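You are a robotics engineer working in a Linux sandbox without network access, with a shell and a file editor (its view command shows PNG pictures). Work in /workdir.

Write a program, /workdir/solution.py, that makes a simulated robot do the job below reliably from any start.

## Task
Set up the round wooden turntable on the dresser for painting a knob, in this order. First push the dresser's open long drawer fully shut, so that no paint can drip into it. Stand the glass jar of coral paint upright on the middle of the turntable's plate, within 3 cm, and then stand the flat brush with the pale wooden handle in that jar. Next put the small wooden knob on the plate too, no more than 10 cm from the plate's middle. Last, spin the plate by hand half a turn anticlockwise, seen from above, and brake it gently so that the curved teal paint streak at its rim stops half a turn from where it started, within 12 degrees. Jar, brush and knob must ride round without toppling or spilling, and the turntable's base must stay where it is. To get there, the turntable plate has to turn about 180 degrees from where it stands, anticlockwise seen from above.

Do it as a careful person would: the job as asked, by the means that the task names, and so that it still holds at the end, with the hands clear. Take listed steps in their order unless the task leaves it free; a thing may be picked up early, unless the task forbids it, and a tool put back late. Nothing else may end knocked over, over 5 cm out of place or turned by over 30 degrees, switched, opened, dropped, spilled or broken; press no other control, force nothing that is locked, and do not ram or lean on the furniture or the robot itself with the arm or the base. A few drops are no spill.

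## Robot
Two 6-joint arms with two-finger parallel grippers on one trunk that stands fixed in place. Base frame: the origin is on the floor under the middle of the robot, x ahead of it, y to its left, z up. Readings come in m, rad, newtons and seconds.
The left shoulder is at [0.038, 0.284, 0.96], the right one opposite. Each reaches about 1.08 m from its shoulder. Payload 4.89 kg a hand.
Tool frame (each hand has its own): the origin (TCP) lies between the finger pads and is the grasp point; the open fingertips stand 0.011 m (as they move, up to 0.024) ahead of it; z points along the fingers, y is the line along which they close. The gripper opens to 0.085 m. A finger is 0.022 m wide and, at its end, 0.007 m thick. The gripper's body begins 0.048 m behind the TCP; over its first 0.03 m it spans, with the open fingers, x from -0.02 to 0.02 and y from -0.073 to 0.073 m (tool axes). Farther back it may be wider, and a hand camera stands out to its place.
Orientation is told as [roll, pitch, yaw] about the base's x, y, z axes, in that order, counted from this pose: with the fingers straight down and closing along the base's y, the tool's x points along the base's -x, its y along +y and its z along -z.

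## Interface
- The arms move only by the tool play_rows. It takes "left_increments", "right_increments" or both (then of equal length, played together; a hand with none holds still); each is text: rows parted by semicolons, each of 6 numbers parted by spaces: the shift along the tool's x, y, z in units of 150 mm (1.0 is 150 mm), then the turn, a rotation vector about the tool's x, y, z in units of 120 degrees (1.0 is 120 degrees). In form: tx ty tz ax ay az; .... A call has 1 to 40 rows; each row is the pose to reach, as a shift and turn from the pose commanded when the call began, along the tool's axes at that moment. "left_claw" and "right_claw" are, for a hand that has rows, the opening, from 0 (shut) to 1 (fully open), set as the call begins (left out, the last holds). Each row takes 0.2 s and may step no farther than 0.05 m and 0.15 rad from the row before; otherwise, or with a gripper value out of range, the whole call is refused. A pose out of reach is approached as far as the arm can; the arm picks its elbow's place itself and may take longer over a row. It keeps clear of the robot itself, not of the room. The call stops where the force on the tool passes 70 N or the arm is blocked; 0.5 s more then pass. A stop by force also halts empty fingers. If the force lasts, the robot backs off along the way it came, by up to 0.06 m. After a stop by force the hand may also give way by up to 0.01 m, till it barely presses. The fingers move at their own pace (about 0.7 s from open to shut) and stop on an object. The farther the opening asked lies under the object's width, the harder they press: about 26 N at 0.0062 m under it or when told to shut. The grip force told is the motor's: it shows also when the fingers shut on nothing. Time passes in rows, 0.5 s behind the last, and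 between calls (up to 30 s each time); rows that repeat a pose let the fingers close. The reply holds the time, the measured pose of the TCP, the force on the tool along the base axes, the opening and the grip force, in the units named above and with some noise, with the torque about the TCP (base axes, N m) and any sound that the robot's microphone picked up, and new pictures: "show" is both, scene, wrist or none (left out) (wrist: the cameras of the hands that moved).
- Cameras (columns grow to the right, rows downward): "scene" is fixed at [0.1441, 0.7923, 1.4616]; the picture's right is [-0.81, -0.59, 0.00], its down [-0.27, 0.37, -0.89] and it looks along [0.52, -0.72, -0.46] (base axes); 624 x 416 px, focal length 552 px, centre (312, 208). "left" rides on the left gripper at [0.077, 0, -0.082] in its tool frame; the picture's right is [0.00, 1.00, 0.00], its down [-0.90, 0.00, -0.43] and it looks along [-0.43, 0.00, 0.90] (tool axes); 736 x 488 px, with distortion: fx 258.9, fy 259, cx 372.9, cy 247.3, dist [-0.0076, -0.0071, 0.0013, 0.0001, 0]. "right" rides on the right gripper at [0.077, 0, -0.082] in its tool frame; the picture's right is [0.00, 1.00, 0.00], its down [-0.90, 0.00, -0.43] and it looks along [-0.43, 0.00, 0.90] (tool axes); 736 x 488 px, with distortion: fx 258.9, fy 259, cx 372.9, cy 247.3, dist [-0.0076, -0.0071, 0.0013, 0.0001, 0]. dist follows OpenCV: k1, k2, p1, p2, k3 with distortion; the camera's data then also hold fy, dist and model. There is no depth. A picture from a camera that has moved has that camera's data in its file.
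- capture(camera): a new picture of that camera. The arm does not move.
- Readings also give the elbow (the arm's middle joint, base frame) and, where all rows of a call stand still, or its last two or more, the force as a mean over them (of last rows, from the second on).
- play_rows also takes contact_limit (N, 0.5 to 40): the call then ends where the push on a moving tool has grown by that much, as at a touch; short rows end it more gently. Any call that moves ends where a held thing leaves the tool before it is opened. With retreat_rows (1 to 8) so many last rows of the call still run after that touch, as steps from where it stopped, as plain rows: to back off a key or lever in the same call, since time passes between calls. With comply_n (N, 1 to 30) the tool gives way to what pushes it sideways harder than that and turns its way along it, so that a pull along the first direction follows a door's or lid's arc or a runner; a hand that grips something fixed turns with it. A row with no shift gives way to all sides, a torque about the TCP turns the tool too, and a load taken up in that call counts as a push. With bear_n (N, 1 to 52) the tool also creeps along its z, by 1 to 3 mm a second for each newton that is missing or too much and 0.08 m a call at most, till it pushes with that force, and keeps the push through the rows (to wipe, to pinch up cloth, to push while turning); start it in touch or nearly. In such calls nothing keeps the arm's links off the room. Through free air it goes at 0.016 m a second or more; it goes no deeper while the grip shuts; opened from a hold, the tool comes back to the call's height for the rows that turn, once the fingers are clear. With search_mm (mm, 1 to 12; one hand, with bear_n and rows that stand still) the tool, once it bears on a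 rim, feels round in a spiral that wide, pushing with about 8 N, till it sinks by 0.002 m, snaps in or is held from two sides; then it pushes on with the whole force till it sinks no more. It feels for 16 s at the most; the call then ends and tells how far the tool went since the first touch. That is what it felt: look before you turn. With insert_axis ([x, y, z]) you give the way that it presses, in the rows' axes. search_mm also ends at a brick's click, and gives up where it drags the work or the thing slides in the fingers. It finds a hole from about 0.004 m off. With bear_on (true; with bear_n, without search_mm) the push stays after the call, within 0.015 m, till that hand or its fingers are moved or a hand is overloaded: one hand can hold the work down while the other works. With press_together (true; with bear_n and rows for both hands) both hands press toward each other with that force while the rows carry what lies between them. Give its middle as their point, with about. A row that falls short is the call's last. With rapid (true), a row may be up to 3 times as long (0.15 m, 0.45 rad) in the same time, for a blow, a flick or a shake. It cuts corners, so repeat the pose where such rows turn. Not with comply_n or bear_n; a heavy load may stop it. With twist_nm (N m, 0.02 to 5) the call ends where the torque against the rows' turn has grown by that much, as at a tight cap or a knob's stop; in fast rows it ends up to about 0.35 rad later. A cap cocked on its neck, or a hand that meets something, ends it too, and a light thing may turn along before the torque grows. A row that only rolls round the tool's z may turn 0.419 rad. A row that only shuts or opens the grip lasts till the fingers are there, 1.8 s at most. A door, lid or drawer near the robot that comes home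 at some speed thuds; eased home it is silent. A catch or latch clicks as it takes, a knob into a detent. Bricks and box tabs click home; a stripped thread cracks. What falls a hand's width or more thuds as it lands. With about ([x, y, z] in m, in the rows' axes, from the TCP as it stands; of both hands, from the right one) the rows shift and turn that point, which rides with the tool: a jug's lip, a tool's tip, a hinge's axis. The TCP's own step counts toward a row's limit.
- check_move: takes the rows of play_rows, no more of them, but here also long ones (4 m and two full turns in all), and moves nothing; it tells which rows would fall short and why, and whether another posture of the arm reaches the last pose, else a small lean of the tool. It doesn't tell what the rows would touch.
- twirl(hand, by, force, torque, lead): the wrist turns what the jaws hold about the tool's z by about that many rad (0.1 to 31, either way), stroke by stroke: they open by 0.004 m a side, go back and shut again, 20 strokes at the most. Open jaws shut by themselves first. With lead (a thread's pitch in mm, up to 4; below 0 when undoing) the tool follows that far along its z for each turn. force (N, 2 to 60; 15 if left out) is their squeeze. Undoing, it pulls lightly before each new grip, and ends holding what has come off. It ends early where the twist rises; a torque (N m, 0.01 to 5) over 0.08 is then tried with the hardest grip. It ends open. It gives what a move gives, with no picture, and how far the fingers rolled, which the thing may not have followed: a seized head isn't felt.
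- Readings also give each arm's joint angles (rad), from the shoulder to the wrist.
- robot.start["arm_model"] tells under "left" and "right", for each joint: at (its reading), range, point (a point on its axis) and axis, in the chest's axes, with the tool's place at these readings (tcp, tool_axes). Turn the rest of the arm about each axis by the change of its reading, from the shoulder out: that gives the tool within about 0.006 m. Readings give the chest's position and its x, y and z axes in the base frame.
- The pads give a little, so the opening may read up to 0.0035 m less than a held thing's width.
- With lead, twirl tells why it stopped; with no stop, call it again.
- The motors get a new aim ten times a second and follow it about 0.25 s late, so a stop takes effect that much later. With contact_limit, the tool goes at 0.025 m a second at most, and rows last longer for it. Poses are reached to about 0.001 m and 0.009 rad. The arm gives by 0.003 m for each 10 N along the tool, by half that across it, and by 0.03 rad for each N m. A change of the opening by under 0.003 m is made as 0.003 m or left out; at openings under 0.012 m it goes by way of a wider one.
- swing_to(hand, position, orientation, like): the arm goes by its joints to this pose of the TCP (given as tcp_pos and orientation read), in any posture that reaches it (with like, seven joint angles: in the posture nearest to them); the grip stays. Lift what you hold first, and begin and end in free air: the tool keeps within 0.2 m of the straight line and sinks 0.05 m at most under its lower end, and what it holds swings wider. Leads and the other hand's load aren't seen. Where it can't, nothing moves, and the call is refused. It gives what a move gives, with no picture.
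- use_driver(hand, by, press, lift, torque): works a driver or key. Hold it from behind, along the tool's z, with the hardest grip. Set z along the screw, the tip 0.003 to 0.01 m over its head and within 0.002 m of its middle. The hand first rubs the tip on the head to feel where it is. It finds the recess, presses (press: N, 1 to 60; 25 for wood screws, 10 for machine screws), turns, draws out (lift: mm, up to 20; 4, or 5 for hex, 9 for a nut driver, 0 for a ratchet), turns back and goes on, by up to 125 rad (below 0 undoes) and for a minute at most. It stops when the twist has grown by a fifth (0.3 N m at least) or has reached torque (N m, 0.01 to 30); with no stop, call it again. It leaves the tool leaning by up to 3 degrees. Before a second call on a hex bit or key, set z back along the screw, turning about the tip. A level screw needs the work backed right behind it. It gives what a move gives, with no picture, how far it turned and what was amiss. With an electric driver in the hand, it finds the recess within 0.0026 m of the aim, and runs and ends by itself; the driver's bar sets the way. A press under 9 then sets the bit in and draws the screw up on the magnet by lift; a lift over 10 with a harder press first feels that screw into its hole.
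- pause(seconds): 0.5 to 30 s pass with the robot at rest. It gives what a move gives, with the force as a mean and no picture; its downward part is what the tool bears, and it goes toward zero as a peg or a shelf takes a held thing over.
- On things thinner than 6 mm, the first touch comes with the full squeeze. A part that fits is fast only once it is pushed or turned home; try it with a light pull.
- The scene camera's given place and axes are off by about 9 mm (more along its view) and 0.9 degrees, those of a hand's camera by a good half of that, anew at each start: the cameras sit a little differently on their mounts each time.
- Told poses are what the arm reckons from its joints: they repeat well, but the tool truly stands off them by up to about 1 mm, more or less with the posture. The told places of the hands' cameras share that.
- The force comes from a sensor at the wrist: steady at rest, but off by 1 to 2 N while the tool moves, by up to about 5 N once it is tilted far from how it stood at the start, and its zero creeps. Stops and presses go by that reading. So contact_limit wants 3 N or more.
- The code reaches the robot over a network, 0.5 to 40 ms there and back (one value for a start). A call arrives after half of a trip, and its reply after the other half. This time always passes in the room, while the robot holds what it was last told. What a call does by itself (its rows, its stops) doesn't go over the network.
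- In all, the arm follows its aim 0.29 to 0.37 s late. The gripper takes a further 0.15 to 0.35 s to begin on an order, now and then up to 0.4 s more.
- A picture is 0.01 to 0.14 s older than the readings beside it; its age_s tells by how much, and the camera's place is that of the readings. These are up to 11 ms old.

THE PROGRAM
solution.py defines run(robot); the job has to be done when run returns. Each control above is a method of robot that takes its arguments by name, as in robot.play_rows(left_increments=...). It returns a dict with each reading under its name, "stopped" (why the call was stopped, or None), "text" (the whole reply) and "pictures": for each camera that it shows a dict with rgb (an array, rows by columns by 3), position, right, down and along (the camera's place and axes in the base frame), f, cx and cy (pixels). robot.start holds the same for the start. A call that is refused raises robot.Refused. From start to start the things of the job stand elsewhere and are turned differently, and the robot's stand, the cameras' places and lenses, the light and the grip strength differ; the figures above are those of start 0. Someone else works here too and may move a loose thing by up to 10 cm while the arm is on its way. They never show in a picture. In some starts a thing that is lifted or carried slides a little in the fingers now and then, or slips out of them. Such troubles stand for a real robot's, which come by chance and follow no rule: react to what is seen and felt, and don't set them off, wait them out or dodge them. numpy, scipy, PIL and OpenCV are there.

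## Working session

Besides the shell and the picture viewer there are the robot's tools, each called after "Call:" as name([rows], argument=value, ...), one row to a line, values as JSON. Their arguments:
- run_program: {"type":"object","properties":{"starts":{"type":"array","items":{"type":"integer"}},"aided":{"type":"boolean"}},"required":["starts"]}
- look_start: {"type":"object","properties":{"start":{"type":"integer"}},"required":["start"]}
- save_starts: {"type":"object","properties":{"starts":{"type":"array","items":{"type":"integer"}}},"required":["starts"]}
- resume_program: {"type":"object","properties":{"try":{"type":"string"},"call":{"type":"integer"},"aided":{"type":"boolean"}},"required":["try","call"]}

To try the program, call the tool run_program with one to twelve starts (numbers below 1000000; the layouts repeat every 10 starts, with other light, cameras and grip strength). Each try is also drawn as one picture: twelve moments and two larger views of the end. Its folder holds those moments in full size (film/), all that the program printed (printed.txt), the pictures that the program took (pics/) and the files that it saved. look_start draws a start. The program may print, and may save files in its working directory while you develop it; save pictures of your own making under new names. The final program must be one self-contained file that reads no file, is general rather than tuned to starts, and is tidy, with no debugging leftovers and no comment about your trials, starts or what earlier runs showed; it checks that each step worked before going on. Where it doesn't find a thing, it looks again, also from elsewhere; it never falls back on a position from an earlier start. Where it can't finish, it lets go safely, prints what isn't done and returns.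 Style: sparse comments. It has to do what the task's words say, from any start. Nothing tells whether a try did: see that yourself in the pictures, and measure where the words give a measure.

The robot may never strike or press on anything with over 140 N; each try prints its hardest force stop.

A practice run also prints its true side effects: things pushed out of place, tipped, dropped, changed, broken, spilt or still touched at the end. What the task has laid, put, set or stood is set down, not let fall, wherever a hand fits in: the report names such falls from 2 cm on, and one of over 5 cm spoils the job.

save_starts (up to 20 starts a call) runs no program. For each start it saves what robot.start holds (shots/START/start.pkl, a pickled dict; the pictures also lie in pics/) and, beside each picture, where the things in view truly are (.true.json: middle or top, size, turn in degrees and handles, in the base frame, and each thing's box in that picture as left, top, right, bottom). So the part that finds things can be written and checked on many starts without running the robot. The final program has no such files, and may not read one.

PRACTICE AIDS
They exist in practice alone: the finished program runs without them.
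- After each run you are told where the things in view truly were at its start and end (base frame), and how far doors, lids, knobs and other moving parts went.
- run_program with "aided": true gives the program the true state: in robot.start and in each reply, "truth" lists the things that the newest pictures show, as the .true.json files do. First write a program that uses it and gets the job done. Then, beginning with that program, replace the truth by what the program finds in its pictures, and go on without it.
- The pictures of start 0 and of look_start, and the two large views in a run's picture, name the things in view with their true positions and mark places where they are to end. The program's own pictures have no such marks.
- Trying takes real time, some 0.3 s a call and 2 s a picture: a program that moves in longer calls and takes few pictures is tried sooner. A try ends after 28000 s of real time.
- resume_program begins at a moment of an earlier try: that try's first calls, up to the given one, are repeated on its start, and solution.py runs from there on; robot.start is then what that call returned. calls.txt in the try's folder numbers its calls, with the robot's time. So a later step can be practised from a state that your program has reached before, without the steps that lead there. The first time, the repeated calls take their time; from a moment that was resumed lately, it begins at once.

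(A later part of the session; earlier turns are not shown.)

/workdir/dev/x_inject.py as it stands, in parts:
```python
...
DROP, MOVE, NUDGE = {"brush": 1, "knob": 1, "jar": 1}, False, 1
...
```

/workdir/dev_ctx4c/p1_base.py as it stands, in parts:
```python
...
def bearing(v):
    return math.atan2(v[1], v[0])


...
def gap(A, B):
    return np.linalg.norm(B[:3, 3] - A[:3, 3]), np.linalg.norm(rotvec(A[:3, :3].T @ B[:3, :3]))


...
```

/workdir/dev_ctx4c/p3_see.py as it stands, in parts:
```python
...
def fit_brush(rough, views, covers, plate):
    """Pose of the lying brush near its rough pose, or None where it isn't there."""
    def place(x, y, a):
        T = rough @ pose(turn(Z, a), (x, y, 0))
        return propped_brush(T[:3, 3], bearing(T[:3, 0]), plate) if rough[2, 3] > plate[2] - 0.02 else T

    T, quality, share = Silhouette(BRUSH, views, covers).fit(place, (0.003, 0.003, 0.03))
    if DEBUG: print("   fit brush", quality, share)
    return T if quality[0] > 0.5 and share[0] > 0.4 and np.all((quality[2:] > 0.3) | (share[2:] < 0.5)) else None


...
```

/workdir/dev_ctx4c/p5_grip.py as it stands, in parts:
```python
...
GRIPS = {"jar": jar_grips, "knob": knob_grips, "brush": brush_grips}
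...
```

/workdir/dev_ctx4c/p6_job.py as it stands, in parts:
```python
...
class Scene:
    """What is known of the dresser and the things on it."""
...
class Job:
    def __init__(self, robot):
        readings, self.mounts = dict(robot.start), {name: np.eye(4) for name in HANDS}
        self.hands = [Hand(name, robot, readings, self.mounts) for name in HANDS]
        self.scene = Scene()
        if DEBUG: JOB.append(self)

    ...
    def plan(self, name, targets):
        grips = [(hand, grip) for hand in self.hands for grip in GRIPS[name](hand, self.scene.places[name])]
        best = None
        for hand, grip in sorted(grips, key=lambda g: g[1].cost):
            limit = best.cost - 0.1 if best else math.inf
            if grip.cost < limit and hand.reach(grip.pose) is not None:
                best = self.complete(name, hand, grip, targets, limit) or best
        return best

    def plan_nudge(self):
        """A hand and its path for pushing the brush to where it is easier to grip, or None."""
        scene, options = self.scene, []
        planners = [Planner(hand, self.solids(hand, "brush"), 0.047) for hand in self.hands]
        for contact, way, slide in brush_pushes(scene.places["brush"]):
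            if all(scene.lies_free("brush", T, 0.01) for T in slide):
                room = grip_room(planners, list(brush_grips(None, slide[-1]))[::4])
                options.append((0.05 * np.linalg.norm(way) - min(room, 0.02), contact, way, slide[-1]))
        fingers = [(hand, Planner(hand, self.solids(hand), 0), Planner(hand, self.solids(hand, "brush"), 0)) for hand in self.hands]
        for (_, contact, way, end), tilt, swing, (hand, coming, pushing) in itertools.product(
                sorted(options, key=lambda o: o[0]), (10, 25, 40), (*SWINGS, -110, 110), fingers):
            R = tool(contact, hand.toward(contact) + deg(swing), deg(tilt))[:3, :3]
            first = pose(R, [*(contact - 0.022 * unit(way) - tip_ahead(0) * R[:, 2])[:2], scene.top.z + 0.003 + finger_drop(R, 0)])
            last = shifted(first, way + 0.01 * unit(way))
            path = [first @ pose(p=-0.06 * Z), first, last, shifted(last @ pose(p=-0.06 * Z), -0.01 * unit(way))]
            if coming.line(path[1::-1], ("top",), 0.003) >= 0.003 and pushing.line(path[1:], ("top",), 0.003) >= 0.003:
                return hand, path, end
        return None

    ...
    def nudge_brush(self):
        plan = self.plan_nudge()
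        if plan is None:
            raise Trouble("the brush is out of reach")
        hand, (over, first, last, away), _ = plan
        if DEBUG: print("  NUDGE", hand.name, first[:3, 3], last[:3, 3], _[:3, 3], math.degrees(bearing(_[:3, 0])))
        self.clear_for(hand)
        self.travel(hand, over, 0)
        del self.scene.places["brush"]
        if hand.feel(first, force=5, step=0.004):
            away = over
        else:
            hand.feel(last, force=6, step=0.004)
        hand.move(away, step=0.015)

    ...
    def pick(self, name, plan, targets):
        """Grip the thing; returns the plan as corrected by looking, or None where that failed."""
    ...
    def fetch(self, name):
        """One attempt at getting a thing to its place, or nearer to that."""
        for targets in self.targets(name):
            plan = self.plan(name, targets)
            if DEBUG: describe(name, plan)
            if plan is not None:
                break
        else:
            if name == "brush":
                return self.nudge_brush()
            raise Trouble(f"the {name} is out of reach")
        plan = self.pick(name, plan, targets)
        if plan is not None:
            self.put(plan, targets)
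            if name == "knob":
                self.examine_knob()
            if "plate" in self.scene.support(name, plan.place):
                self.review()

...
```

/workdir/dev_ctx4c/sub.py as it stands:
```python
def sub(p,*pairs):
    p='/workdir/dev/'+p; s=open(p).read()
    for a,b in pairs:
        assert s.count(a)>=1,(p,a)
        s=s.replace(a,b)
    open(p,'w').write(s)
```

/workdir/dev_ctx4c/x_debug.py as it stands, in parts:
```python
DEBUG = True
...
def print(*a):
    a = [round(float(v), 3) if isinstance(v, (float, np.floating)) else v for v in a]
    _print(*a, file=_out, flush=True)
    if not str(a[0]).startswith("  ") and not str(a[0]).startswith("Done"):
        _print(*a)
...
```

View /tmp/v.png

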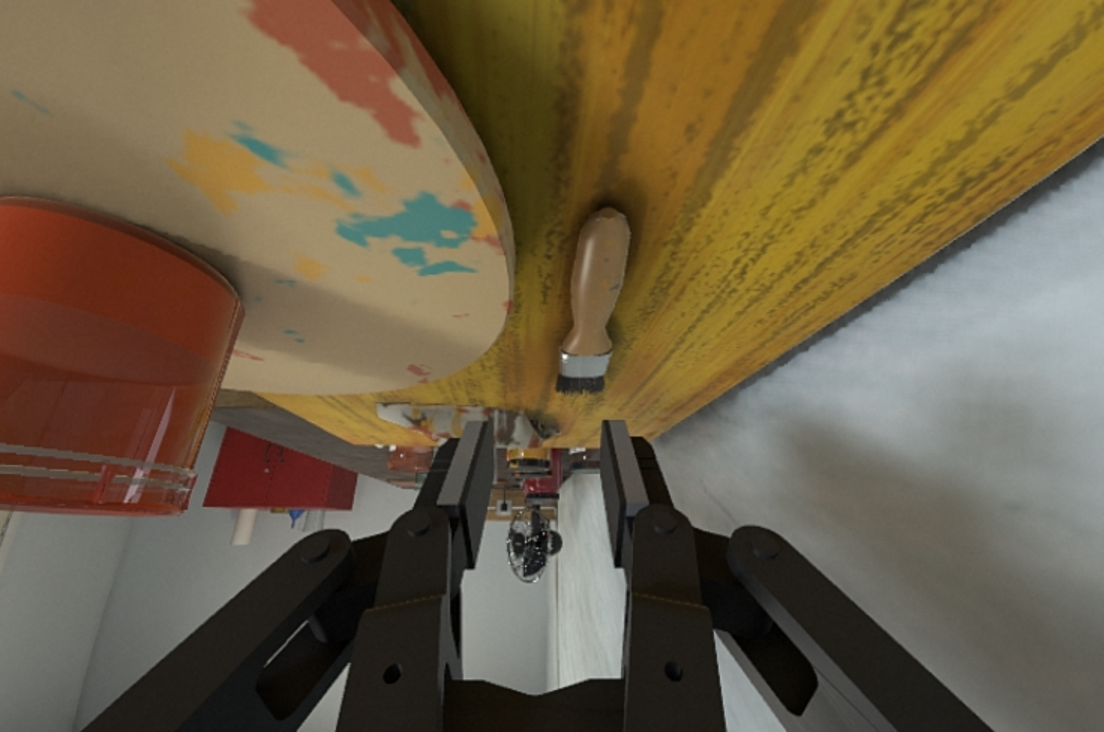

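```bash
cd /workdir/dev; cat p1_base.py p2_cam.py
```

```text
import collections
import contextlib
import functools
import itertools
import math

import cv2
import numpy as np
from scipy import ndimage
from scipy.optimize import least_squares
from scipy.spatial import cKDTree
from scipy.spatial.distance import cdist
from scipy.spatial.transform import Rotation

HANDS = ("left", "right")
X, Y, Z = np.eye(3)
FINGERS_DOWN = np.diag([-1.0, 1.0, -1.0])
deg = math.radians


class Trouble(Exception):
    """A step that could not be done."""


# ---------------------------------------------------------------- geometry

def unit(v):
    v = np.asarray(v, float)
    return v / np.linalg.norm(v)


def wrap(a):
    return (a + math.pi) % (2 * math.pi) - math.pi


def heading(a):
    return np.array([math.cos(a), math.sin(a), 0.0])


def bearing(v):
    return math.atan2(v[1], v[0])


def cross(a, b):
    return np.array([a[1] * b[2] - a[2] * b[1], a[2] * b[0] - a[0] * b[2], a[0] * b[1] - a[1] * b[0]])


def turn(axis, angle):
    return cv2.Rodrigues(np.asarray(axis, float) * angle)[0]


def rotvec(R):
    return Rotation.from_matrix(R).as_rotvec()


def pose(R=np.eye(3), p=(0, 0, 0)):
    T = np.eye(4)
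    T[:3, :3], T[:3, 3] = R, p
    return T


def inverse(T):
    return pose(T[:3, :3].T, -T[:3, :3].T @ T[:3, 3])


def apply(T, points):
    return np.asarray(points) @ T[:3, :3].T + T[:3, 3]


def shifted(T, by):
    return pose(T[:3, :3], T[:3, 3] + by)


def tool(p, yaw=0.0, tilt=0.0, roll=0.0):
    """Tool pose whose fingers lean by tilt from straight down toward the heading yaw."""
    return pose(turn(Z, yaw) @ turn(Y, -tilt) @ FINGERS_DOWN @ turn(Z, roll), p)


def gap(A, B):
    return np.linalg.norm(B[:3, 3] - A[:3, 3]), np.linalg.norm(rotvec(A[:3, :3].T @ B[:3, :3]))


def blend(A, B, s):
    R = A[:3, :3] @ turn(rotvec(A[:3, :3].T @ B[:3, :3]), s)
    return pose(R, A[:3, 3] + s * (B[:3, 3] - A[:3, 3]))


def resample(path, step, step_turn, ease=False, count=None):
    """Poses along a polyline of poses, without its first one."""
    spans = [max(d / step, a / step_turn, 1e-9) for d, a in (gap(A, B) for A, B in zip(path, path[1:]))]
    marks = np.concatenate([[0], np.cumsum(spans)])
    count = count or max(1, math.ceil(marks[-1] * (1.5 if ease else 1)))
    s = np.arange(1, count + 1) / count
    if ease:
        s = s * s * (3 - 2 * s)
    out = []
    for at in s * marks[-1]:
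        i = min(np.searchsorted(marks, at, "right") - 1, len(spans) - 1)
        out.append(blend(path[i], path[i + 1], (at - marks[i]) / spans[i]))
    return out


def angle_about(axis, a, b):
    return math.atan2(axis @ cross(a, b), a @ b - (axis @ a) * (axis @ b))


# ---------------------------------------------------------------- arm model

class Arm:
    """Kinematics of a six-joint arm whose second to fourth axes are parallel."""

    REAL = [0, 1, 3, 4, 5, 6]

    def __init__(self, model, chest):
        self.rest = np.array(model["at"])[self.REAL]
        self.low, self.high = np.array(model["range"])[self.REAL].T
        self.point = apply(chest, np.array(model["point"])[self.REAL])
        self.axis = np.array([unit(chest[:3, :3] @ model["axis"][i]) for i in self.REAL])
        axes = Rotation.from_matrix(np.array(model["tool_axes"]).T).as_matrix()
        self.tcp = chest @ pose(axes, model["tcp"])
        self.base = self.point[0]
        z = self.tcp[:3, 2]
        self.hand_length = (self.tcp[:3, 3] - self.point[4]) @ z
        self.wrist = self.tcp[:3, 3] - self.hand_length * z

    def frames(self, q):
        """Displacement of each link from the model's posture."""
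        out, T = [], np.eye(4)
        for a, p, d in zip(self.axis, self.point, q - self.rest):
            R = turn(a, d)
            T = T @ pose(R, p - R @ p)
            out.append(T)
        return out

    def forward(self, q):
        return self.frames(q)[-1] @ self.tcp

    def solve(self, T, like):
        """Joint angles for pose T in the posture of like, or None."""
        a, p, n = self.axis, self.point, self.axis[1]
        wrist = T[:3, 3] - self.hand_length * T[:3, 2] - self.base
        side = (self.wrist - self.base) @ n
        if math.hypot(*wrist[:2]) < abs(side) + 0.05:
            return None
        d = np.zeros(6)
        ahead = cross(n, Z)
        d[0] = a[0][2] * wrap(bearing(wrist) - math.asin(side / math.hypot(*wrist[:2])) - bearing(ahead))
        undo = turn(a[0], -d[0])
        R, wrist = undo @ T[:3, :3], undo @ wrist + self.base
        across = cross(n, R[:, 2])
        if np.linalg.norm(across) < 0.02:
            return None
        across = unit(across) * np.sign(cross(n, self.tcp[:3, 2]) @ a[4]) * np.sign(like[4] * self.rest[4])
        total = angle_about(n, a[4], across)
        R = turn(n, -total) @ R
        d[4] = angle_about(a[4], self.tcp[:3, 2], R[:, 2])
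        d[5] = angle_about(a[5], self.tcp[:3, 0], turn(a[4], -d[4]) @ R[:, 0])
        flat = lambda v: v - (v @ n) * n
        upper, fore = flat(p[2] - p[1]), flat(p[3] - p[2])
        goal = flat(wrist - turn(n, total) @ (self.wrist - p[3]) - p[1])
        c = (goal @ goal - upper @ upper - fore @ fore) / (2 * math.sqrt((upper @ upper) * (fore @ fore)))
        if abs(c) > 1:
            return None
        bent = angle_about(n, upper, fore)
        d[2] = math.copysign(math.acos(c), bent) - bent
        d[1] = angle_about(n, upper + turn(n, d[2]) @ fore, goal)
        d[3] = (total - d[1] - d[2]) * np.sign(a[3] @ n)
        d[2] *= np.sign(a[2] @ n)
        middle = (self.low + self.high) / 2
        q = middle + wrap(self.rest + d - middle)
        return q if np.all(q > self.low + 0.05) and np.all(q < self.high - 0.05) else None


# ---------------------------------------------------------------- cameras

CAMERA = pose(np.array([[0, 1, 0], [-0.9028, 0, -0.43], [-0.43, 0, 0.9028]]).T, (0.077, 0, -0.081))


def tip_ahead(opening):
    return 0.024 - 0.013 * (max(opening, 0) / 0.085) ** 2.7


class Grid:
    """A raster on a level plane: rows run along x, columns along y."""

    def __init__(self, middle, half, cell):
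        half = np.broadcast_to(half, 2)
        self.cell = cell
        self.corner = np.asarray(middle[:2], float) - half
        self.shape = tuple(np.round(2 * half / cell).astype(int) + 1)
        self.xy = self.place(np.moveaxis(np.indices(self.shape), 0, -1))

    def place(self, index):
        return self.corner + np.asarray(index) * self.cell

    def index(self, xy):
        return (np.asarray(xy)[..., :2] - self.corner) / self.cell

    def points(self, z):
        return np.dstack([self.xy, np.full(self.shape, z)])

    def distance(self, p):
        return np.linalg.norm(self.xy - np.asarray(p)[:2], axis=-1)


class View:
    """A hand camera's picture. mounts holds each camera's correction to its told place."""

    def __init__(self, hand, picture, mounts, opening=0.085):
        self.hand, self.mounts, self.opening = hand, mounts, opening
        self.rgb = np.asarray(picture["rgb"], np.float32)
        axes = np.array([picture["right"], picture["down"], picture["along"]]).T
        self.told = pose(Rotation.from_matrix(axes).as_matrix(), picture["position"])
        self.f = np.array([picture["f"], picture.get("fy", picture["f"])])
        self.centre = np.array([picture["cx"], picture["cy"]])
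        self.dist = np.array(picture.get("dist", np.zeros(5)), float)
        self.classes = None

    @property
    def place(self):
        return self.told @ self.mounts[self.hand]

    @property
    def eye(self):
        return self.place[:3, 3]

    def clear(self):
        """Mask of the pixels that don't show the camera's own gripper."""
        near = np.zeros(self.rgb.shape[:2], np.uint8)
        y = self.opening / 2
        boxes = [(0.014, s * (y - 0.003), s * (y + 0.018), -0.03, tip_ahead(self.opening) + 0.004) for s in (-1, 1)]
        boxes += [(0.022, s * min(y, 0.01), s * (y + 0.045), -0.075, -0.018) for s in (-1, 1)]
        boxes += [(0.04, -0.04, 0.04, -0.085, -0.064)]
        for x, y0, y1, z0, z1 in boxes:
            corners = list(itertools.product((-x, x), (y0, y1), (z0, z1)))
            cv2.fillConvexPoly(near, self.hull(apply(inverse(CAMERA @ self.mounts[self.hand]), corners)), 1)
        warm, yellow, light = colours(blur(self.rgb, 1))
        drab = (warm + yellow < 0.25) | (light < 3.9)
        return cv2.dilate(near & drab, np.ones((5, 5))) == 0

    def hull(self, own):
        """Rough outline in pixels of points given in the camera's own axes."""
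        uv = own[:, :2] / np.maximum(own[:, 2:], 0.003) * self.f + self.centre
        return cv2.convexHull(np.round(np.clip(uv, -20000, 20000)).astype(np.int32))

    def project(self, points):
        c = apply(inverse(self.place), points)
        depth = np.maximum(c[..., 2], 1e-6)
        x, y = np.clip(c[..., 0] / depth, -2, 2), np.clip(c[..., 1] / depth, -2, 2)
        k1, k2, p1, p2, k3 = self.dist
        r = x * x + y * y
        u = x * k + 2 * p1 * x * y + p2 * (r + 2 * x * x)
        v = y * k + 2 * p2 * x * y + p1 * (r + 2 * y * y)
        uv = np.stack([u, v], -1) * self.f + self.centre
        return np.where(((depth > 0.01) & (r < 3.9))[..., None], uv, -1000.0)

    def directions(self, uv):
        """Lines of sight in the camera's own axes."""
        K = np.array([[self.f[0], 0, self.centre[0]], [0, self.f[1], self.centre[1]], [0, 0, 1]])
        n = cv2.undistortPoints(np.asarray(uv, float).reshape(-1, 1, 2), K, self.dist)[:, 0]
        return np.column_stack([n, np.ones(len(n))])

    def on_plane(self, uv, z):
        rays = self.directions(uv) @ self.place[:3, :3].T
        return self.eye + rays * ((z - self.eye[2]) / rays[:, 2])[:, None]

    def sample(self, points, image=None):
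        """Picture values at an array of points, and which of the points are in sight."""
        points = np.asarray(points)
        uv = self.project(points).astype(np.float32)
        uv = uv if points.ndim == 3 else uv.reshape(1, -1, 2)
        image = self.rgb if image is None else image
        values = cv2.remap(image, uv, None, cv2.INTER_LINEAR, borderMode=cv2.BORDER_REPLICATE)
        seen = cv2.remap(self.clear.astype(np.uint8), uv, None, cv2.INTER_NEAREST) > 0
        return values.reshape(points.shape[:-1] + image.shape[2:]), seen.reshape(points.shape[:-1])


def blur(image, sigma):
    return cv2.GaussianBlur(np.asarray(image, np.float32), (0, 0), sigma)


def colours(rgb):
    """Log ratios red/green and green/blue, and log brightness."""
    r, g, b = np.moveaxis(np.log(rgb + 6.0), -1, 0)
    return r - g, g - b, (r + g) / 2


def yellowness(rgb):
    warm, yellow, _ = colours(rgb)
    return (yellow > 0.75) & (warm > -0.05) & (warm < 0.6)


def peak(score):
    """Sub-cell place of the highest score, or None if it lies on the border."""
    i, j = np.unravel_index(np.argmax(score), score.shape)
    if not (0 < i < score.shape[0] - 1 and 0 < j < score.shape[1] - 1):
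        return None
    s = score[i - 1:i + 2, j - 1:j + 2].astype(float)
    slope = np.array([s[2, 1] - s[0, 1], s[1, 2] - s[1, 0]]) / 2
    mixed = (s[2, 2] + s[0, 0] - s[0, 2] - s[2, 0]) / 4
    curve = -np.array([[s[2, 1] + s[0, 1] - 2 * s[1, 1], mixed], [mixed, s[1, 2] + s[1, 0] - 2 * s[1, 1]]])
    if np.linalg.eigvalsh(curve)[0] < 1e-3:
        return None
    return np.array([i, j]) + np.clip(np.linalg.solve(curve, slope), -1, 1), curve


def rough_height(views):
    """Height at which the pictures of the yellow top agree best."""
    grid = Grid((0.85, 0), (0.45, 0.75), 0.006)
    soft = [blur(v.rgb, 1.5) for v in views]
    costs = {}
    for z in np.arange(0.70, 1.03, 0.01):
        maps = []
        for v, image in zip(views, soft):
            rgb, seen = v.sample(grid.points(z), image)
            maps.append(np.where(seen, yellowness(rgb), np.nan))
        count, votes = np.isfinite(maps).sum(0), np.nansum(maps, 0)
        costs[z] = (votes * (count - votes)).sum() / max((votes * (count - 1)).sum(), 1)
    return min(costs, key=costs.get)


def match_grain(views, z, cell, reach):
    """Patches of the top's grain found in two pictures: (view, view, pixel, pixel, weight)."""
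    grid, half = Grid((0.85, 0), (0.45, 0.75), cell), 14
    points, maps = grid.points(z), []
    for v in views:
        rgb, seen = v.sample(points)
        away = points - v.eye
        coarse = (away * away).sum(-1) / (v.f[0] * np.maximum(-away[..., 2], 0.01))
        wood = blur(yellowness(blur(rgb, 1.5)) & seen & (coarse < 0.004), half / 2) > 0.95
        light = colours(rgb)[2]
        maps.append((blur(light, 0.0012 / cell) - blur(light, 0.008 / cell), wood))
    found, far = [], half + reach
    for (a, (A, wood_a)), (b, (B, wood_b)) in itertools.combinations(enumerate(maps), 2):
        shared = (wood_a & wood_b)[far:-far:half, far:-far:half]
        spots = np.argwhere(shared) * half + far
        here, there, weights = [], [], []
        for i, j in spots[::max(1, len(spots) // 50)]:
            score = cv2.matchTemplate(B[i - far:i + far + 1, j - far:j + far + 1],
                                      A[i - half:i + half + 1, j - half:j + half + 1], cv2.TM_CCOEFF_NORMED)
            best = peak(score) if score.max() > 0.7 else None
            if best is not None:
                here.append([*grid.place((i, j)), z])
                there.append([*grid.place(best[0] - reach + (i, j)), z])
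                weights.append(np.linalg.cholesky(best[1] / np.trace(best[1])).T)
        if len(here) >= 4:
            va, vb = views[a], views[b]
            found.append((a, b, va.directions(va.project(here)), vb.directions(vb.project(there)), np.array(weights)))
    return found


def calibrate(views, mounts):
    """Fit both cameras' mounts and the top's height to the grain seen from several poses."""
    x = np.zeros(13)
    x[12] = rough_height(views)
    nudge = lambda v: pose(turn(v[3:6], 1.0), v[:3])

    def residuals(x, matches, scale):
        fix = dict(zip(HANDS, (nudge(x[:6]), nudge(x[6:12]))))
        places = [v.told @ fix[v.hand] for v in views]

        def spot(k, rays):
            rays = rays @ places[k][:3, :3].T
            return places[k][:2, 3] + rays[:, :2] * ((x[12] - places[k][2, 3]) / rays[:, 2:])

        out = [np.einsum("nij,nj->ni", w, spot(a, ra) - spot(b, rb)).ravel() / scale for a, b, ra, rb, w in matches]
        return np.concatenate(out + [x[:12] / 0.02])

    for cell, reach, scale in ((0.003, 11, 0.002), (0.002, 5, 0.0007), (0.0014, 4, 0.0004)):
        matches = match_grain(views, x[12], cell, reach)
        if sum(len(m[2]) for m in matches) < 100:
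            return None
        fit = least_squares(residuals, x, args=(matches, scale), loss="cauchy", x_scale=0.005)
        x = fit.x
        mounts.update(zip(HANDS, (nudge(x[:6]), nudge(x[6:12]))))
        if DEBUG: print('   cal', len(fit.fun) // 2, np.round(np.median(abs(fit.fun)) * scale * 1000, 2), np.round(x * 1000, 1))
    for v in views:
        del v.clear
    return x[12] + 0.0008 if np.median(abs(fit.fun)) < 1.5 else None
```

```bash
cd /workdir/dev; cat p4_plan.py p5_grip.py
```

```text
# ---------------------------------------------------------------- keeping clear

def box(frame, low, high):
    back, middle, half = inverse(frame), np.add(low, high) / 2, np.subtract(high, low) / 2

    def distance(points):
        d = np.abs(apply(back, points) - middle) - half
        return np.linalg.norm(np.maximum(d, 0), axis=1) + np.minimum(d.max(1), 0)
    return distance


def post(foot, radius, height):
    def distance(points):
        out = np.linalg.norm(points[:, :2] - foot[:2], axis=1) - radius
        up = np.abs(points[:, 2] - foot[2] - height / 2) - height / 2
        return np.hypot(np.maximum(out, 0), np.maximum(up, 0)) + np.minimum(np.maximum(out, up), 0)
    return distance


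def beads(balls):
    return lambda points: (cdist(points, balls[:, :3]) - balls[:, 3]).min(1)


def carried(T, balls):
    return np.column_stack([apply(T, balls[:, :3]), balls[:, 3]])


def chain(a, b, radius, count):
    return np.column_stack([np.linspace(a, b, count), np.full(count, radius)])


# Bodies as rows of x, y, z and radius.
BALLS = {
    "jar": np.array([[*p, 0.004] for p in round_shape((0.038, 0.004), (0.038, 0.04), (0.038, 0.081), count=16)]),
    "knob": np.array([[0, 0, 0.019, 0.017], [0, 0, 0.010, 0.010]]),
    "brush": np.vstack([chain((-0.099, 0, 0), (0.0, 0, 0), 0.008, 9)]
                       + [chain((0.02, y, 0), (0.099, y, 0), 0.008, 7) for y in (-0.012, 0.012)]),
}
PALM = np.array([(0, 0, -0.068, 0.022), (0, 0, -0.105, 0.044), (0, 0, -0.135, 0.044),
                 (0.084, 0, -0.095, 0.035), (0.055, 0, -0.122, 0.022)])


@functools.lru_cache(None)
def finger_balls(opening):
    tip, y = tip_ahead(opening), opening / 2
    side = [(x * wide, y + out, tip - back, r) for x in (-1, 1) for wide, out, back, r in
            ((0.008, 0.0045, 0.003, 0.003), (0.008, 0.005, 0.014, 0.004), (0.007, 0.009, 0.025, 0.006),
             (0.005, 0.014, 0.037, 0.009), (0.005, 0.022, 0.051, 0.009))]
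    side += [(0, y + 0.015, -0.042, 0.018), (0, 0.03 + 0.6 * y, -0.063, 0.022)]
    return np.vstack([side, np.multiply(side, (1, -1, 1, 1))])


def arm_balls(arm):
    """For each joint from the shoulder's lift on, the link that it moves."""
    p, n, z = arm.point, arm.axis[1], arm.tcp[:3, 2]
    upper_end = p[2] + n * ((p[1] - p[2]) @ n)
    return {1: np.vstack([chain((p[1] + upper_end) / 2, upper_end, 0.062, 4), [[*upper_end, 0.08]]]),
            2: np.vstack([[[*p[2], 0.075]], chain(p[2], p[3], 0.052, 8)]),
            3: chain(p[3] - 0.025 * unit(p[4] - p[3]), p[4], 0.057, 4),
            4: chain(p[4] - 0.015 * unit(arm.wrist - p[4]), arm.wrist, 0.057, 3),
            5: chain(arm.wrist - 0.025 * z, arm.wrist + 0.08 * z, 0.054, 3)}


class Planner:
    """Checks poses and paths of one hand, with its opening and load, against a set of solids."""

    def __init__(self, hand, solids, opening, load=np.zeros((0, 4))):
        self.hand, self.solids = hand, solids
        self.front = np.vstack([finger_balls(opening), load])

    def room(self, T, touching=(), q=None):
        """Least clearance at T, or -1 out of reach. Fingers and load may meet the solids named in touching."""
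        q = self.hand.reach(T) if q is None else q
        if q is None:
            return -1.0
        balls, n = np.vstack([carried(T, self.front), carried(T, PALM), self.hand.balls(q)]), len(self.front)
        return min((f(balls[:, :3]) - balls[:, 3])[n if name in touching else 0:].min() for name, f in self.solids.items())

    def line(self, path, touching=(), wanted=0.0):
        """Least clearance along straight moves through path; gives up once it is under wanted."""
        least, before = 1.0, None
        for T in [path[0], *resample(path, 0.015, 0.1)]:
            q = self.hand.reach(T)
            if q is None or (before is not None and np.abs(q - before).max() > 0.5):
                return -1.0
            least, before = min(least, self.room(T, touching, q)), q
            if least < wanted:
                break
        return least

    def clears(self, path, under, growth=0.1):
        """Whether a load that is lifted off the solids named in under gets along path with a growing margin."""
        first = self.room(path[0], under) - 0.003
        return self.line(path, under, -0.02) > -0.02 and all(
            self.room(T, under) >= min(0.015, first + growth * gap(path[0], T)[0]) for T in resample(path, 0.012, 0.1))

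    def route(self, start, goal):
        """Poses of a free way from start to goal by the joints, or None."""
        hand, arm = self.hand, self.hand.arm
        first, last = arm.solve(start, arm.rest), hand.reach(goal)
        if first is None or last is None:
            return None
        at_first, at_last = self.room(start, q=first) - 0.003, self.room(goal) - 0.003

        def raised(T, up, back):
            return shifted(T, Z * up - back * heading(hand.toward(T[:3, 3])))

        def free(q):
            T = arm.forward(q)
            wanted = min(0.025, at_first + 0.2 * gap(T, start)[0], at_last + 0.2 * gap(T, goal)[0])
            return self.room(T, q=q) >= wanted

        ways = [[]]
        for by in ((0.05, 0.02), (0.12, 0.05), (0.2, 0.16)):
            ways += [[raised(start, *by)], [raised(goal, *by)], [raised(start, *by), raised(goal, *by)]]
        ways += [[hand.home], [raised(start, 0.12, 0.05), hand.home, raised(goal, 0.12, 0.05)]]
        for way in ways:
            stops = [first, *map(hand.reach, way), last]
            if any(q is None for q in stops):
                continue
            qs = [q for a, b in zip(stops, stops[1:]) for q in np.linspace(a, b, int(np.abs(b - a).max() / 0.05) + 2)[1:]]
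            if all(map(free, qs)):
                return [*map(arm.forward, qs[:-1]), goal]
        return None


# ---------------------------------------------------------------- hands

class Slipped(Trouble):
    """The held thing has left the fingers."""


class Hand:
    """Moves one arm and keeps track of the pose it was last told."""

    def __init__(self, name, robot, readings, mounts):
        self.name, self.robot, self.readings, self.mounts = name, robot, readings, mounts
        chest = pose(Rotation.from_matrix(np.array(readings["chest axes"]).T).as_matrix(), readings["chest position"])
        self.arm = Arm(readings["arm_model"][name], chest)
        self.links = arm_balls(self.arm)
        self.side = 1 if name == "left" else -1
        self.home = tool((0.44, 0.38 * self.side, 1.3), deg(-35) * self.side, deg(20))
        self.aim, self.opening = self.tcp, 0.085
        self.holds, self.grip = None, None

    def read(self, key):
        return np.array(self.readings[f"{self.name}_{key}"])

    @property
    def tcp(self):
        return pose(Rotation.from_euler("xyz", self.read("orientation")).as_matrix() @ FINGERS_DOWN, self.read("tcp_pos"))

    @property
    def joints(self):
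        return self.read("joint angles")[Arm.REAL]

    def toward(self, p):
        """The heading in which the fingers best lean to reach p."""
        return bearing(np.asarray(p) - self.arm.base) + deg(10) * self.side

    def reach(self, T):
        """Joint angles for T that keep away from the stretched elbow and the flat wrist."""
        q = self.arm.solve(T, self.arm.rest)
        return q if q is not None and q[2] > 0.24 and 0.3 < abs(q[4]) < 2.8 else None

    def balls(self, q):
        frames = self.arm.frames(q)
        return np.vstack([carried(frames[k], balls) for k, balls in self.links.items()])

    def covers(self):
        """Point sets that enclose the gripper."""
        y = float(self.read("opening")) / 2
        boxes = [(0.012, y + 0.011, -0.01, 0.026), (0.016, y + 0.035, -0.09, -0.01), (0.045, 0.045, -0.25, -0.07)]
        return [apply(self.aim, list(itertools.product((-x, x), (-y, y), z))) for x, y, *z in boxes]

    def body(self, T):
        q = self.arm.solve(T, self.arm.rest)
        gripper = carried(T, np.vstack([PALM, finger_balls(self.opening)]))
        return np.vstack([self.balls(self.joints if q is None else q), gripper])

    def rows(self, poses):
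        steps = [inverse(self.aim) @ T for T in poses]
        return "; ".join(" ".join(f"{v:.5f}" for v in (*S[:3, 3] / 0.15, *rotvec(S[:3, :3]) / deg(120))) for S in steps)

    def note(self, poses, stopped):
        """Update the aim after a call with these rows."""
        if not stopped:
            self.aim = poses[-1]
        elif "row's line" in stopped:
            here = self.tcp
            self.aim = min(resample([self.aim, *poses], 0.0004, 0.004), key=lambda T: np.dot(gap(T, here), (1, 0.02)))
        else:
            self.aim = self.tcp

    def play(self, poses, opening=None, **options):
        """Play poses as rows; returns why the arm stopped early, or None."""
        if opening is not None:
            self.opening = opening
            options[f"{self.name}_claw"] = opening / 0.085
        for i in range(0, len(poses), 40):
            part = poses[i:i + 40]
            reply = self.robot.play_rows(**{f"{self.name}_increments": self.rows(part)}, **options)
            self.readings.update(reply)
            self.note(part, reply["stopped"])
            if DEBUG: print("     .", self.name[0], reply["time"], self.tcp[:3, 3], self.read("contact_force"), self.read("opening"), (reply["stopped"] or "")[:75], reply.get("sound") or "")
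            if self.holds and ("left the tool" in (reply["stopped"] or "") or self.read("opening") < 0.002):
                raise Slipped(f"the {self.holds} slipped out of the fingers")
            if reply["stopped"]:
                return reply["stopped"]
        return None

    def move(self, *path, step=0.04, opening=None, ease=False):
        """Move through free air."""
        self.settle(self.play(resample([self.aim, *path], step, 3.5 * step, ease), opening))

    def settle(self, stopped):
        off, turned = gap(self.aim, self.tcp)
        if stopped or off > 0.02 or turned > 0.1:
            self.play(resample([self.aim, self.tcp], 0.04, 0.12))
            raise Trouble(f"the {self.name} arm didn't get to its place ({stopped or 'out of reach'})")
        if off > 0.002 or turned > 0.012:
            self.aim = self.tcp

    def feel(self, *path, force=4, step=0.002):
        """Move along path until something is touched; returns whether it was."""
        return self.play(resample([self.aim, *path], step, 0.03), contact_limit=force) is not None

    def set_fingers(self, opening):
        self.play([self.aim], opening)
        return float(self.read("opening"))

    def look(self):
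        reply = self.robot.capture(camera=self.name)
        if DEBUG: record(self, reply)
        return View(self.name, reply["pictures"][self.name], self.mounts, float(self.read("opening")))


def move_together(hands, goals):
    count = max(len(resample([h.aim, g], 0.04, 0.12)) for h, g in zip(hands, goals))
    paths = [resample([h.aim, g], 0.04, 0.12, count=count) for h, g in zip(hands, goals)]
    reply = hands[0].robot.play_rows(**{f"{h.name}_increments": h.rows(p) for h, p in zip(hands, paths)})
    hands[0].readings.update(reply)
    for h, p in zip(hands, paths):
        h.note(p, reply["stopped"])
    for h in hands:
        h.settle(reply["stopped"])


# ---------------------------------------------------------------- ways to grip and to set down

# cost: how unwelcome the choice is; width: what the shut fingers should read; rise: the offset from
# which the open fingers come in.
Grip = collections.namedtuple("Grip", "cost pose width opening rise")
# legs lead from the grip to a pose over the place where the thing is set; away leads off from there.
Plan = collections.namedtuple("Plan", "cost hand grip place legs away")
# Degrees by which the fingers may lean, and by which they may turn from the arm's own heading.
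TILTS, SWINGS = (10, 20, 30, 38, 45), (0, -25, 25, -50, 50, -80, 80)


def finger_drop(R, opening):
    """How far the lowest corner of the fingertips lies under the TCP."""
    return -tip_ahead(opening) * R[2, 2] + 0.011 * abs(R[2, 0]) + (opening / 2 + 0.004) * abs(R[2, 1])


def grip_at(point, R, width, lowest):
    """Tool pose with the pads at point and the fingertips reaching down to the height lowest."""
    z = lowest + finger_drop(R, width)
    ahead = min((z - point[2]) / -R[2, 2], 0.016)
    return pose(R, [*(point[:2] - ahead * R[:2, 2]), z])


def jar_grips(hand, place):
    """The jar is as wide as the gripper opens, so it is pinched by its wall."""
    foot = place[:3, 3]
    for tilt, swing, side in itertools.product(TILTS, SWINGS, (1, -1)):
        yaw = hand.toward(foot) + deg(swing)
        wall = foot + side * 0.038 * heading(yaw + math.pi / 2) + Z * (JAR_HEIGHT - 0.016)
        G = grip_at(wall, tool(foot, yaw, deg(tilt))[:3, :3], 0.005, foot[2] + JAR_HEIGHT - 0.033)
        yield Grip(tilt / 30 + abs(swing) / 80, G, 0.006, 0.030, Z * 0.048)


def knob_grips(hand, place):
    """The fingers close across the head; at need a lying knob is also taken askew to its axis."""
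    head, spot = apply(place, Z * 0.021), spot_under("knob", place)
    ways = [(abs(swing) / 80, head, hand.toward(head) + deg(swing)) for swing in (*SWINGS, -110, 110)]
    if abs(place[2, 2]) < 0.7:
        middle = np.array([*spot[:2], head[2]])
        ways = [(1.5 * (a % 180 > 0), middle if a % 180 else head, bearing(place[:3, 2]) + deg(a)) for a in range(0, 360, 30)]
    for (cost, point, yaw), tilt, roll, opening in itertools.product(ways, (1, *TILTS), (0, math.pi), (0.06, 0.046)):
        G = grip_at(point, tool(point, yaw, deg(tilt), roll)[:3, :3], 0.033, spot[2] + 0.003)
        yield Grip(cost + abs(tilt - 20) / 30 + (opening < 0.05) + roll / 6, G, 0.033, opening, Z * 0.045)


def brush_grips(hand, place):
    stations = ((-0.045, 0.025, 0.0), (-0.02, 0.023, 0.2), (0.035, 0.036, 0.6), (0.052, 0.036, 0.8), (-0.085, 0.023, 1.2))
    for (x, width, cost), tilt, roll, spare in itertools.product(
            stations, (12, 0, 23, -12, 33, -23, 42, -33, -42), (0, math.pi), (0.022, 0.012)):
        R, point = place[:3, :3] @ tool((0, 0, 0), 0, deg(tilt), roll)[:3, :3], apply(place, x * X)
        G = grip_at(point, R, width, point[2] - BRUSH_THICK / 2 + 0.002)
        cost += abs(tilt - 10) / 50 + 0.5 * (spare < 0.02) + roll / 15
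        yield Grip(cost, G, width, width + spare, 0.035 * R[:, 2] / R[2, 2])


GRIPS = {"jar": jar_grips, "knob": knob_grips, "brush": brush_grips}


def approach(grip):
    """Poses from which the hand looks at the thing, first from farther off, and the grip itself."""
    near = shifted(grip.pose, grip.rise)
    return [shifted(near, -0.075 * near[:3, 2] - 0.025 * X), near, grip.pose]


def grip_room(planners, grips):
    """The most clearance that one of these grips leaves on its way in to a thing on the top."""
    return max(min(p.room(G, ("top",)) for G in approach(grip)) for p in planners for grip in grips)


def tightness(room):
    """Cost of a small clearance."""
    return math.inf if room < 0.002 else max(0.0, 0.03 / (room + 0.008) - 0.8)


def round_places(name, hand, place, grip, spots, tilt=0.0):
    """Places on the spots, each with its cost, at which a round thing's axis has about the given tilt."""
    closing, axis = grip.pose[:3, 1], place[:3, 2]
    tilted = lambda R: abs((R @ axis)[2] - math.cos(tilt)) < 0.05
    ways = [np.eye(3)] if tilted(np.eye(3)) and tilt else [
        turn(closing, wrap(wanted - angle_about(closing, Z, axis))) for wanted in {tilt, -tilt}]
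    for R in filter(tilted, ways):
        fingers = R @ grip.pose[:3, 2]
        for (cost, spot), swing in itertools.product(spots if fingers[2] < -0.6 else [], (*SWINGS, -110, 110, -145, 145, 180)):
            by = wrap(hand.toward(spot) + deg(swing) - bearing(fingers))
            yield cost + abs(swing) / 160 + abs(by) / 4, resting(name, turn(Z, by) @ R @ place[:3, :3], spot)


def brush_places(hand, jar):
    """The brush leans away from the gripper, so that it comes to rest on the rim and not in the palm."""
    for lean, swing in itertools.product((31, 24), range(-165, 181, 15)):
        azimuth = hand.toward(jar) + deg(swing)
        yield abs(lean - 31) / 10 + abs(swing) / 180, shifted(leaning_brush(jar, azimuth, deg(lean)), -0.004 * heading(azimuth))


def descent(name, place):
    """Poses by which a thing comes down to just over its place; the brush enters the jar in the middle."""
    if not is_standing_brush(name, place):
        return [shifted(place, Z * 0.02), shifted(place, Z * 0.012)]
    inward = -0.018 * heading(bearing(place[:3, 0]))
    return [shifted(place, inward + Z * (JAR_HEIGHT + 0.03)), shifted(place, inward + Z * 0.053), shifted(place, Z * 0.012)]


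def lifts(start, outward):
    """Ways up from start: straight, or after drawing the thing out from under the plate's rim."""
    yield [shifted(start, Z * 0.045)]
    for by in (0.015, 0.025):
        yield [shifted(start, outward * by + Z * 0.002), shifted(start, outward * (by + 0.005) + Z * 0.045)]


def level_paths(start, goal):
    """Ways from start to over goal that keep a thing upright and low: along, up and across."""
    low, over = shifted(start, Z * 0.012), shifted(goal, Z * 0.02)
    at = lambda s, z: shifted(blend(low, over, s), Z * (z - blend(low, over, s)[2, 3]))
    for up, flat in [*((0.02, s) for s in np.linspace(0.84, 0, 15)), (0.06, 0), (0.11, 0)]:
        height = max(goal[2, 3], start[2, 3]) + up
        yield [[low, at(flat, low[2, 3])], [at(flat, height)], [at(1, height), over]]


def brush_pushes(place):
    """Level pushes on the lying brush: the point of contact, its way and the poses the brush slides through."""
    contacts = [((-BRUSH_HALF, 0, 0), X), ((BRUSH_HALF, 0, 0), -X)]
    contacts += [((x, side * half, 0), -side * Y) for x, half in ((-0.09, 0.011), (-0.02, 0.012), (0.05, 0.018), (0.09, 0.02))
                 for side in (1, -1)]
    for (contact, inward), slant in itertools.product(contacts, (0, -0.5, 0.5)):
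        step, slide = 0.01 * heading(bearing(place[:3, :3] @ inward) + slant), [place]
        for count in range(1, 9):
            lever = slide[-1][:3, :3] @ contact
            angle = cross(lever, step)[2] / (lever @ lever + BRUSH_HALF ** 2 / 3)
            slide.append(pose(turn(Z, angle) @ slide[-1][:3, :3], slide[-1][:3, 3] + step - cross(Z * angle, lever)))
            if count in (3, 5, 8):
                yield apply(place, contact), count * step, slide[1:]
```

```bash
cd /workdir/dev; cat x_debug.py build.py sub.py
```

```text
DEBUG = True
LOG = []
import pickle, sys, io, time, traceback
np.set_printoptions(precision=4, suppress=True, linewidth=200)
_run = run
_out = open("trace.txt", "w")
_print = print
def print(*a):
    a = [round(float(v), 3) if isinstance(v, (float, np.floating)) else v for v in a]
    _print(*a, file=_out, flush=True)
    if not str(a[0]).startswith("  ") and not str(a[0]).startswith("Done"):
        _print(*a)
JOB = []
TRUE = {}
NAMES = {"jar": "mixing jar", "knob": "wooden knob", "brush": "flat brush"}
def record(hand, reply):
    truth = {t["name"]: t for t in reply.get("truth") or []}
    TRUE.update({k: dict(v, at=len(LOG)) for k, v in truth.items()})
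    j = JOB[0]
    pic = dict(reply["pictures"][hand.name]); pic["rgb"] = np.asarray(pic["rgb"], np.uint8)
    LOG.append(dict(hand=hand.name, pic=pic, opening=float(hand.read("opening")), time=hand.readings["time"], tcp=hand.tcp, truth=truth,
                    places={k: v.copy() for k, v in j.scene.places.items()}, holds={h.name: (h.holds, h.grip, h.aim) for h in j.hands}, caller=[f.name for f in traceback.extract_stack()[-9:-2]]))
    print("    pic", len(LOG) - 1, hand.name, LOG[-1]["caller"][-3:])
def compare(name, T):
    t = TRUE.get(NAMES[name])
    if T is None:
        print("  FOUND", name, None, t and (t["centre"], t["yaw"], t["tilt"])); return
    c = apply(T, [0, 0, {"jar": 0.0425, "knob": 0.015, "brush": 0}[name]])
    print("  FOUND", name, c.round(3), round(math.degrees(bearing(T[:3, 0]))), round(math.degrees(math.acos(np.clip(T[2, 2], -1, 1)))),
          *(("err", ((c - t["centre"]) * 1000).round(0), "true yaw/tilt", t["yaw"], t["tilt"], "pic", t["at"]) if t else ()))
def describe(name, plan):
    if plan is None:
        print("  PLAN", name, None); return
    z = plan.grip.pose[:3, 2]; held = inverse(JOB[0].scene.places[name]) @ plan.grip.pose if name in JOB[0].scene.places else plan.hand.grip; g = (plan.place @ held)[:3, 2]
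    print("  PLAN", name, plan.hand.name, "cost %.2f grip %.2f" % (plan.cost, plan.grip.cost), "tilt %.0f yaw %.0f" % (math.degrees(math.acos(-z[2])), math.degrees(bearing(z))),
          "open", plan.grip.opening, "held", held[:3, 3].round(3), "-> tilt %.0f yaw %.0f" % (math.degrees(math.acos(-g[2])), math.degrees(bearing(g))), plan.place[:3, 3].round(3), "axis z %.2f" % plan.place[2, 2], [len(l) for l in plan.legs])
def run(robot):
    t = time.process_time()
    try:
        _run(robot)
    finally:
        pickle.dump(LOG, open("log.pkl", "wb"))
        j = JOB[0]
        s = j.scene
        if s.top:
            pickle.dump(dict(mounts=j.mounts, top=(s.top.frame, s.top.depth, s.top.width), plate=s.plate, clutter=s.clutter, marks=s.marks), open("cal.pkl", "wb"))
        print("  cpu", time.process_time() - t)
import glob,sys,re
src=''.join(open(f).read() for f in sorted(glob.glob('/workdir/dev/p[1-9]_*.py')))
if 'final' in sys.argv:
    src=''.join(l for l in src.splitlines(True) if not re.match(r'\s*if DEBUG',l))
    assert 'DEBUG' not in src and 'LOG' not in src
else:
    src+=open('/workdir/dev/x_debug.py').read()
    for a in sys.argv[1:]: src+=open(a).read()
compile(src,'s','exec')
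open('/workdir/solution.py','w').write(src); print(len(src.splitlines()),'lines')
def sub(p,*pairs):
    p='/workdir/dev/'+p; s=open(p).read()
    for a,b in pairs:
        assert s.count(a)>=1,(p,a)
        s=s.replace(a,b)
    open(p,'w').write(s)
```

```bash
cd /workdir/dev; python3 - <<'E'
from sub import sub
sub('p3_see.py',("""np.all((quality[2:] > 0.3) | (share[2:] < 0.5)) else None""","""(quality[2:].mean() > 0.3 or share[2:].min() < 0.5) else None"""))
sub('p6_job.py',
("""        self.scene = Scene()
""","""        self.scene, self.tried = Scene(), []
"""),
("""        grips = [(hand, grip) for hand in self.hands for grip in GRIPS[name](hand, self.scene.places[name])]
""","""        \"\"\"The cheapest plan; grips like those tried before cost more.\"\"\"
        repeats = lambda G: sum(np.all(np.less(gap(G, T), (0.012, 0.25))) for T in self.tried)
        grips = [(hand, grip._replace(cost=grip.cost + 0.4 * repeats(grip.pose)))
                 for hand in self.hands for grip in GRIPS[name](hand, self.scene.places[name])]
"""),
("""        plan = self.pick(name, plan, targets)
        if plan is not None:
            self.put""","""        self.tried.append(plan.grip.pose)
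        plan = self.pick(name, plan, targets)
        if plan is not None:
            self.put"""),
("contact, way, slide[-1]))","contact, way))"),
("for (_, contact, way, end), tilt","for (_, contact, way), tilt"),
("return hand, path, end","return hand, path"),
("""        hand, (over, first, last, away), _ = plan
        if DEBUG: print("  NUDGE", hand.name, first[:3, 3], last[:3, 3], _[:3, 3], math.degrees(bearing(_[:3, 0])))
""","""        hand, (over, first, last, away) = plan
        if DEBUG: print("  NUDGE", hand.name, first[:3, 3], last[:3, 3])
"""))
E
python3 build.py
```

```text
1885 lines
```

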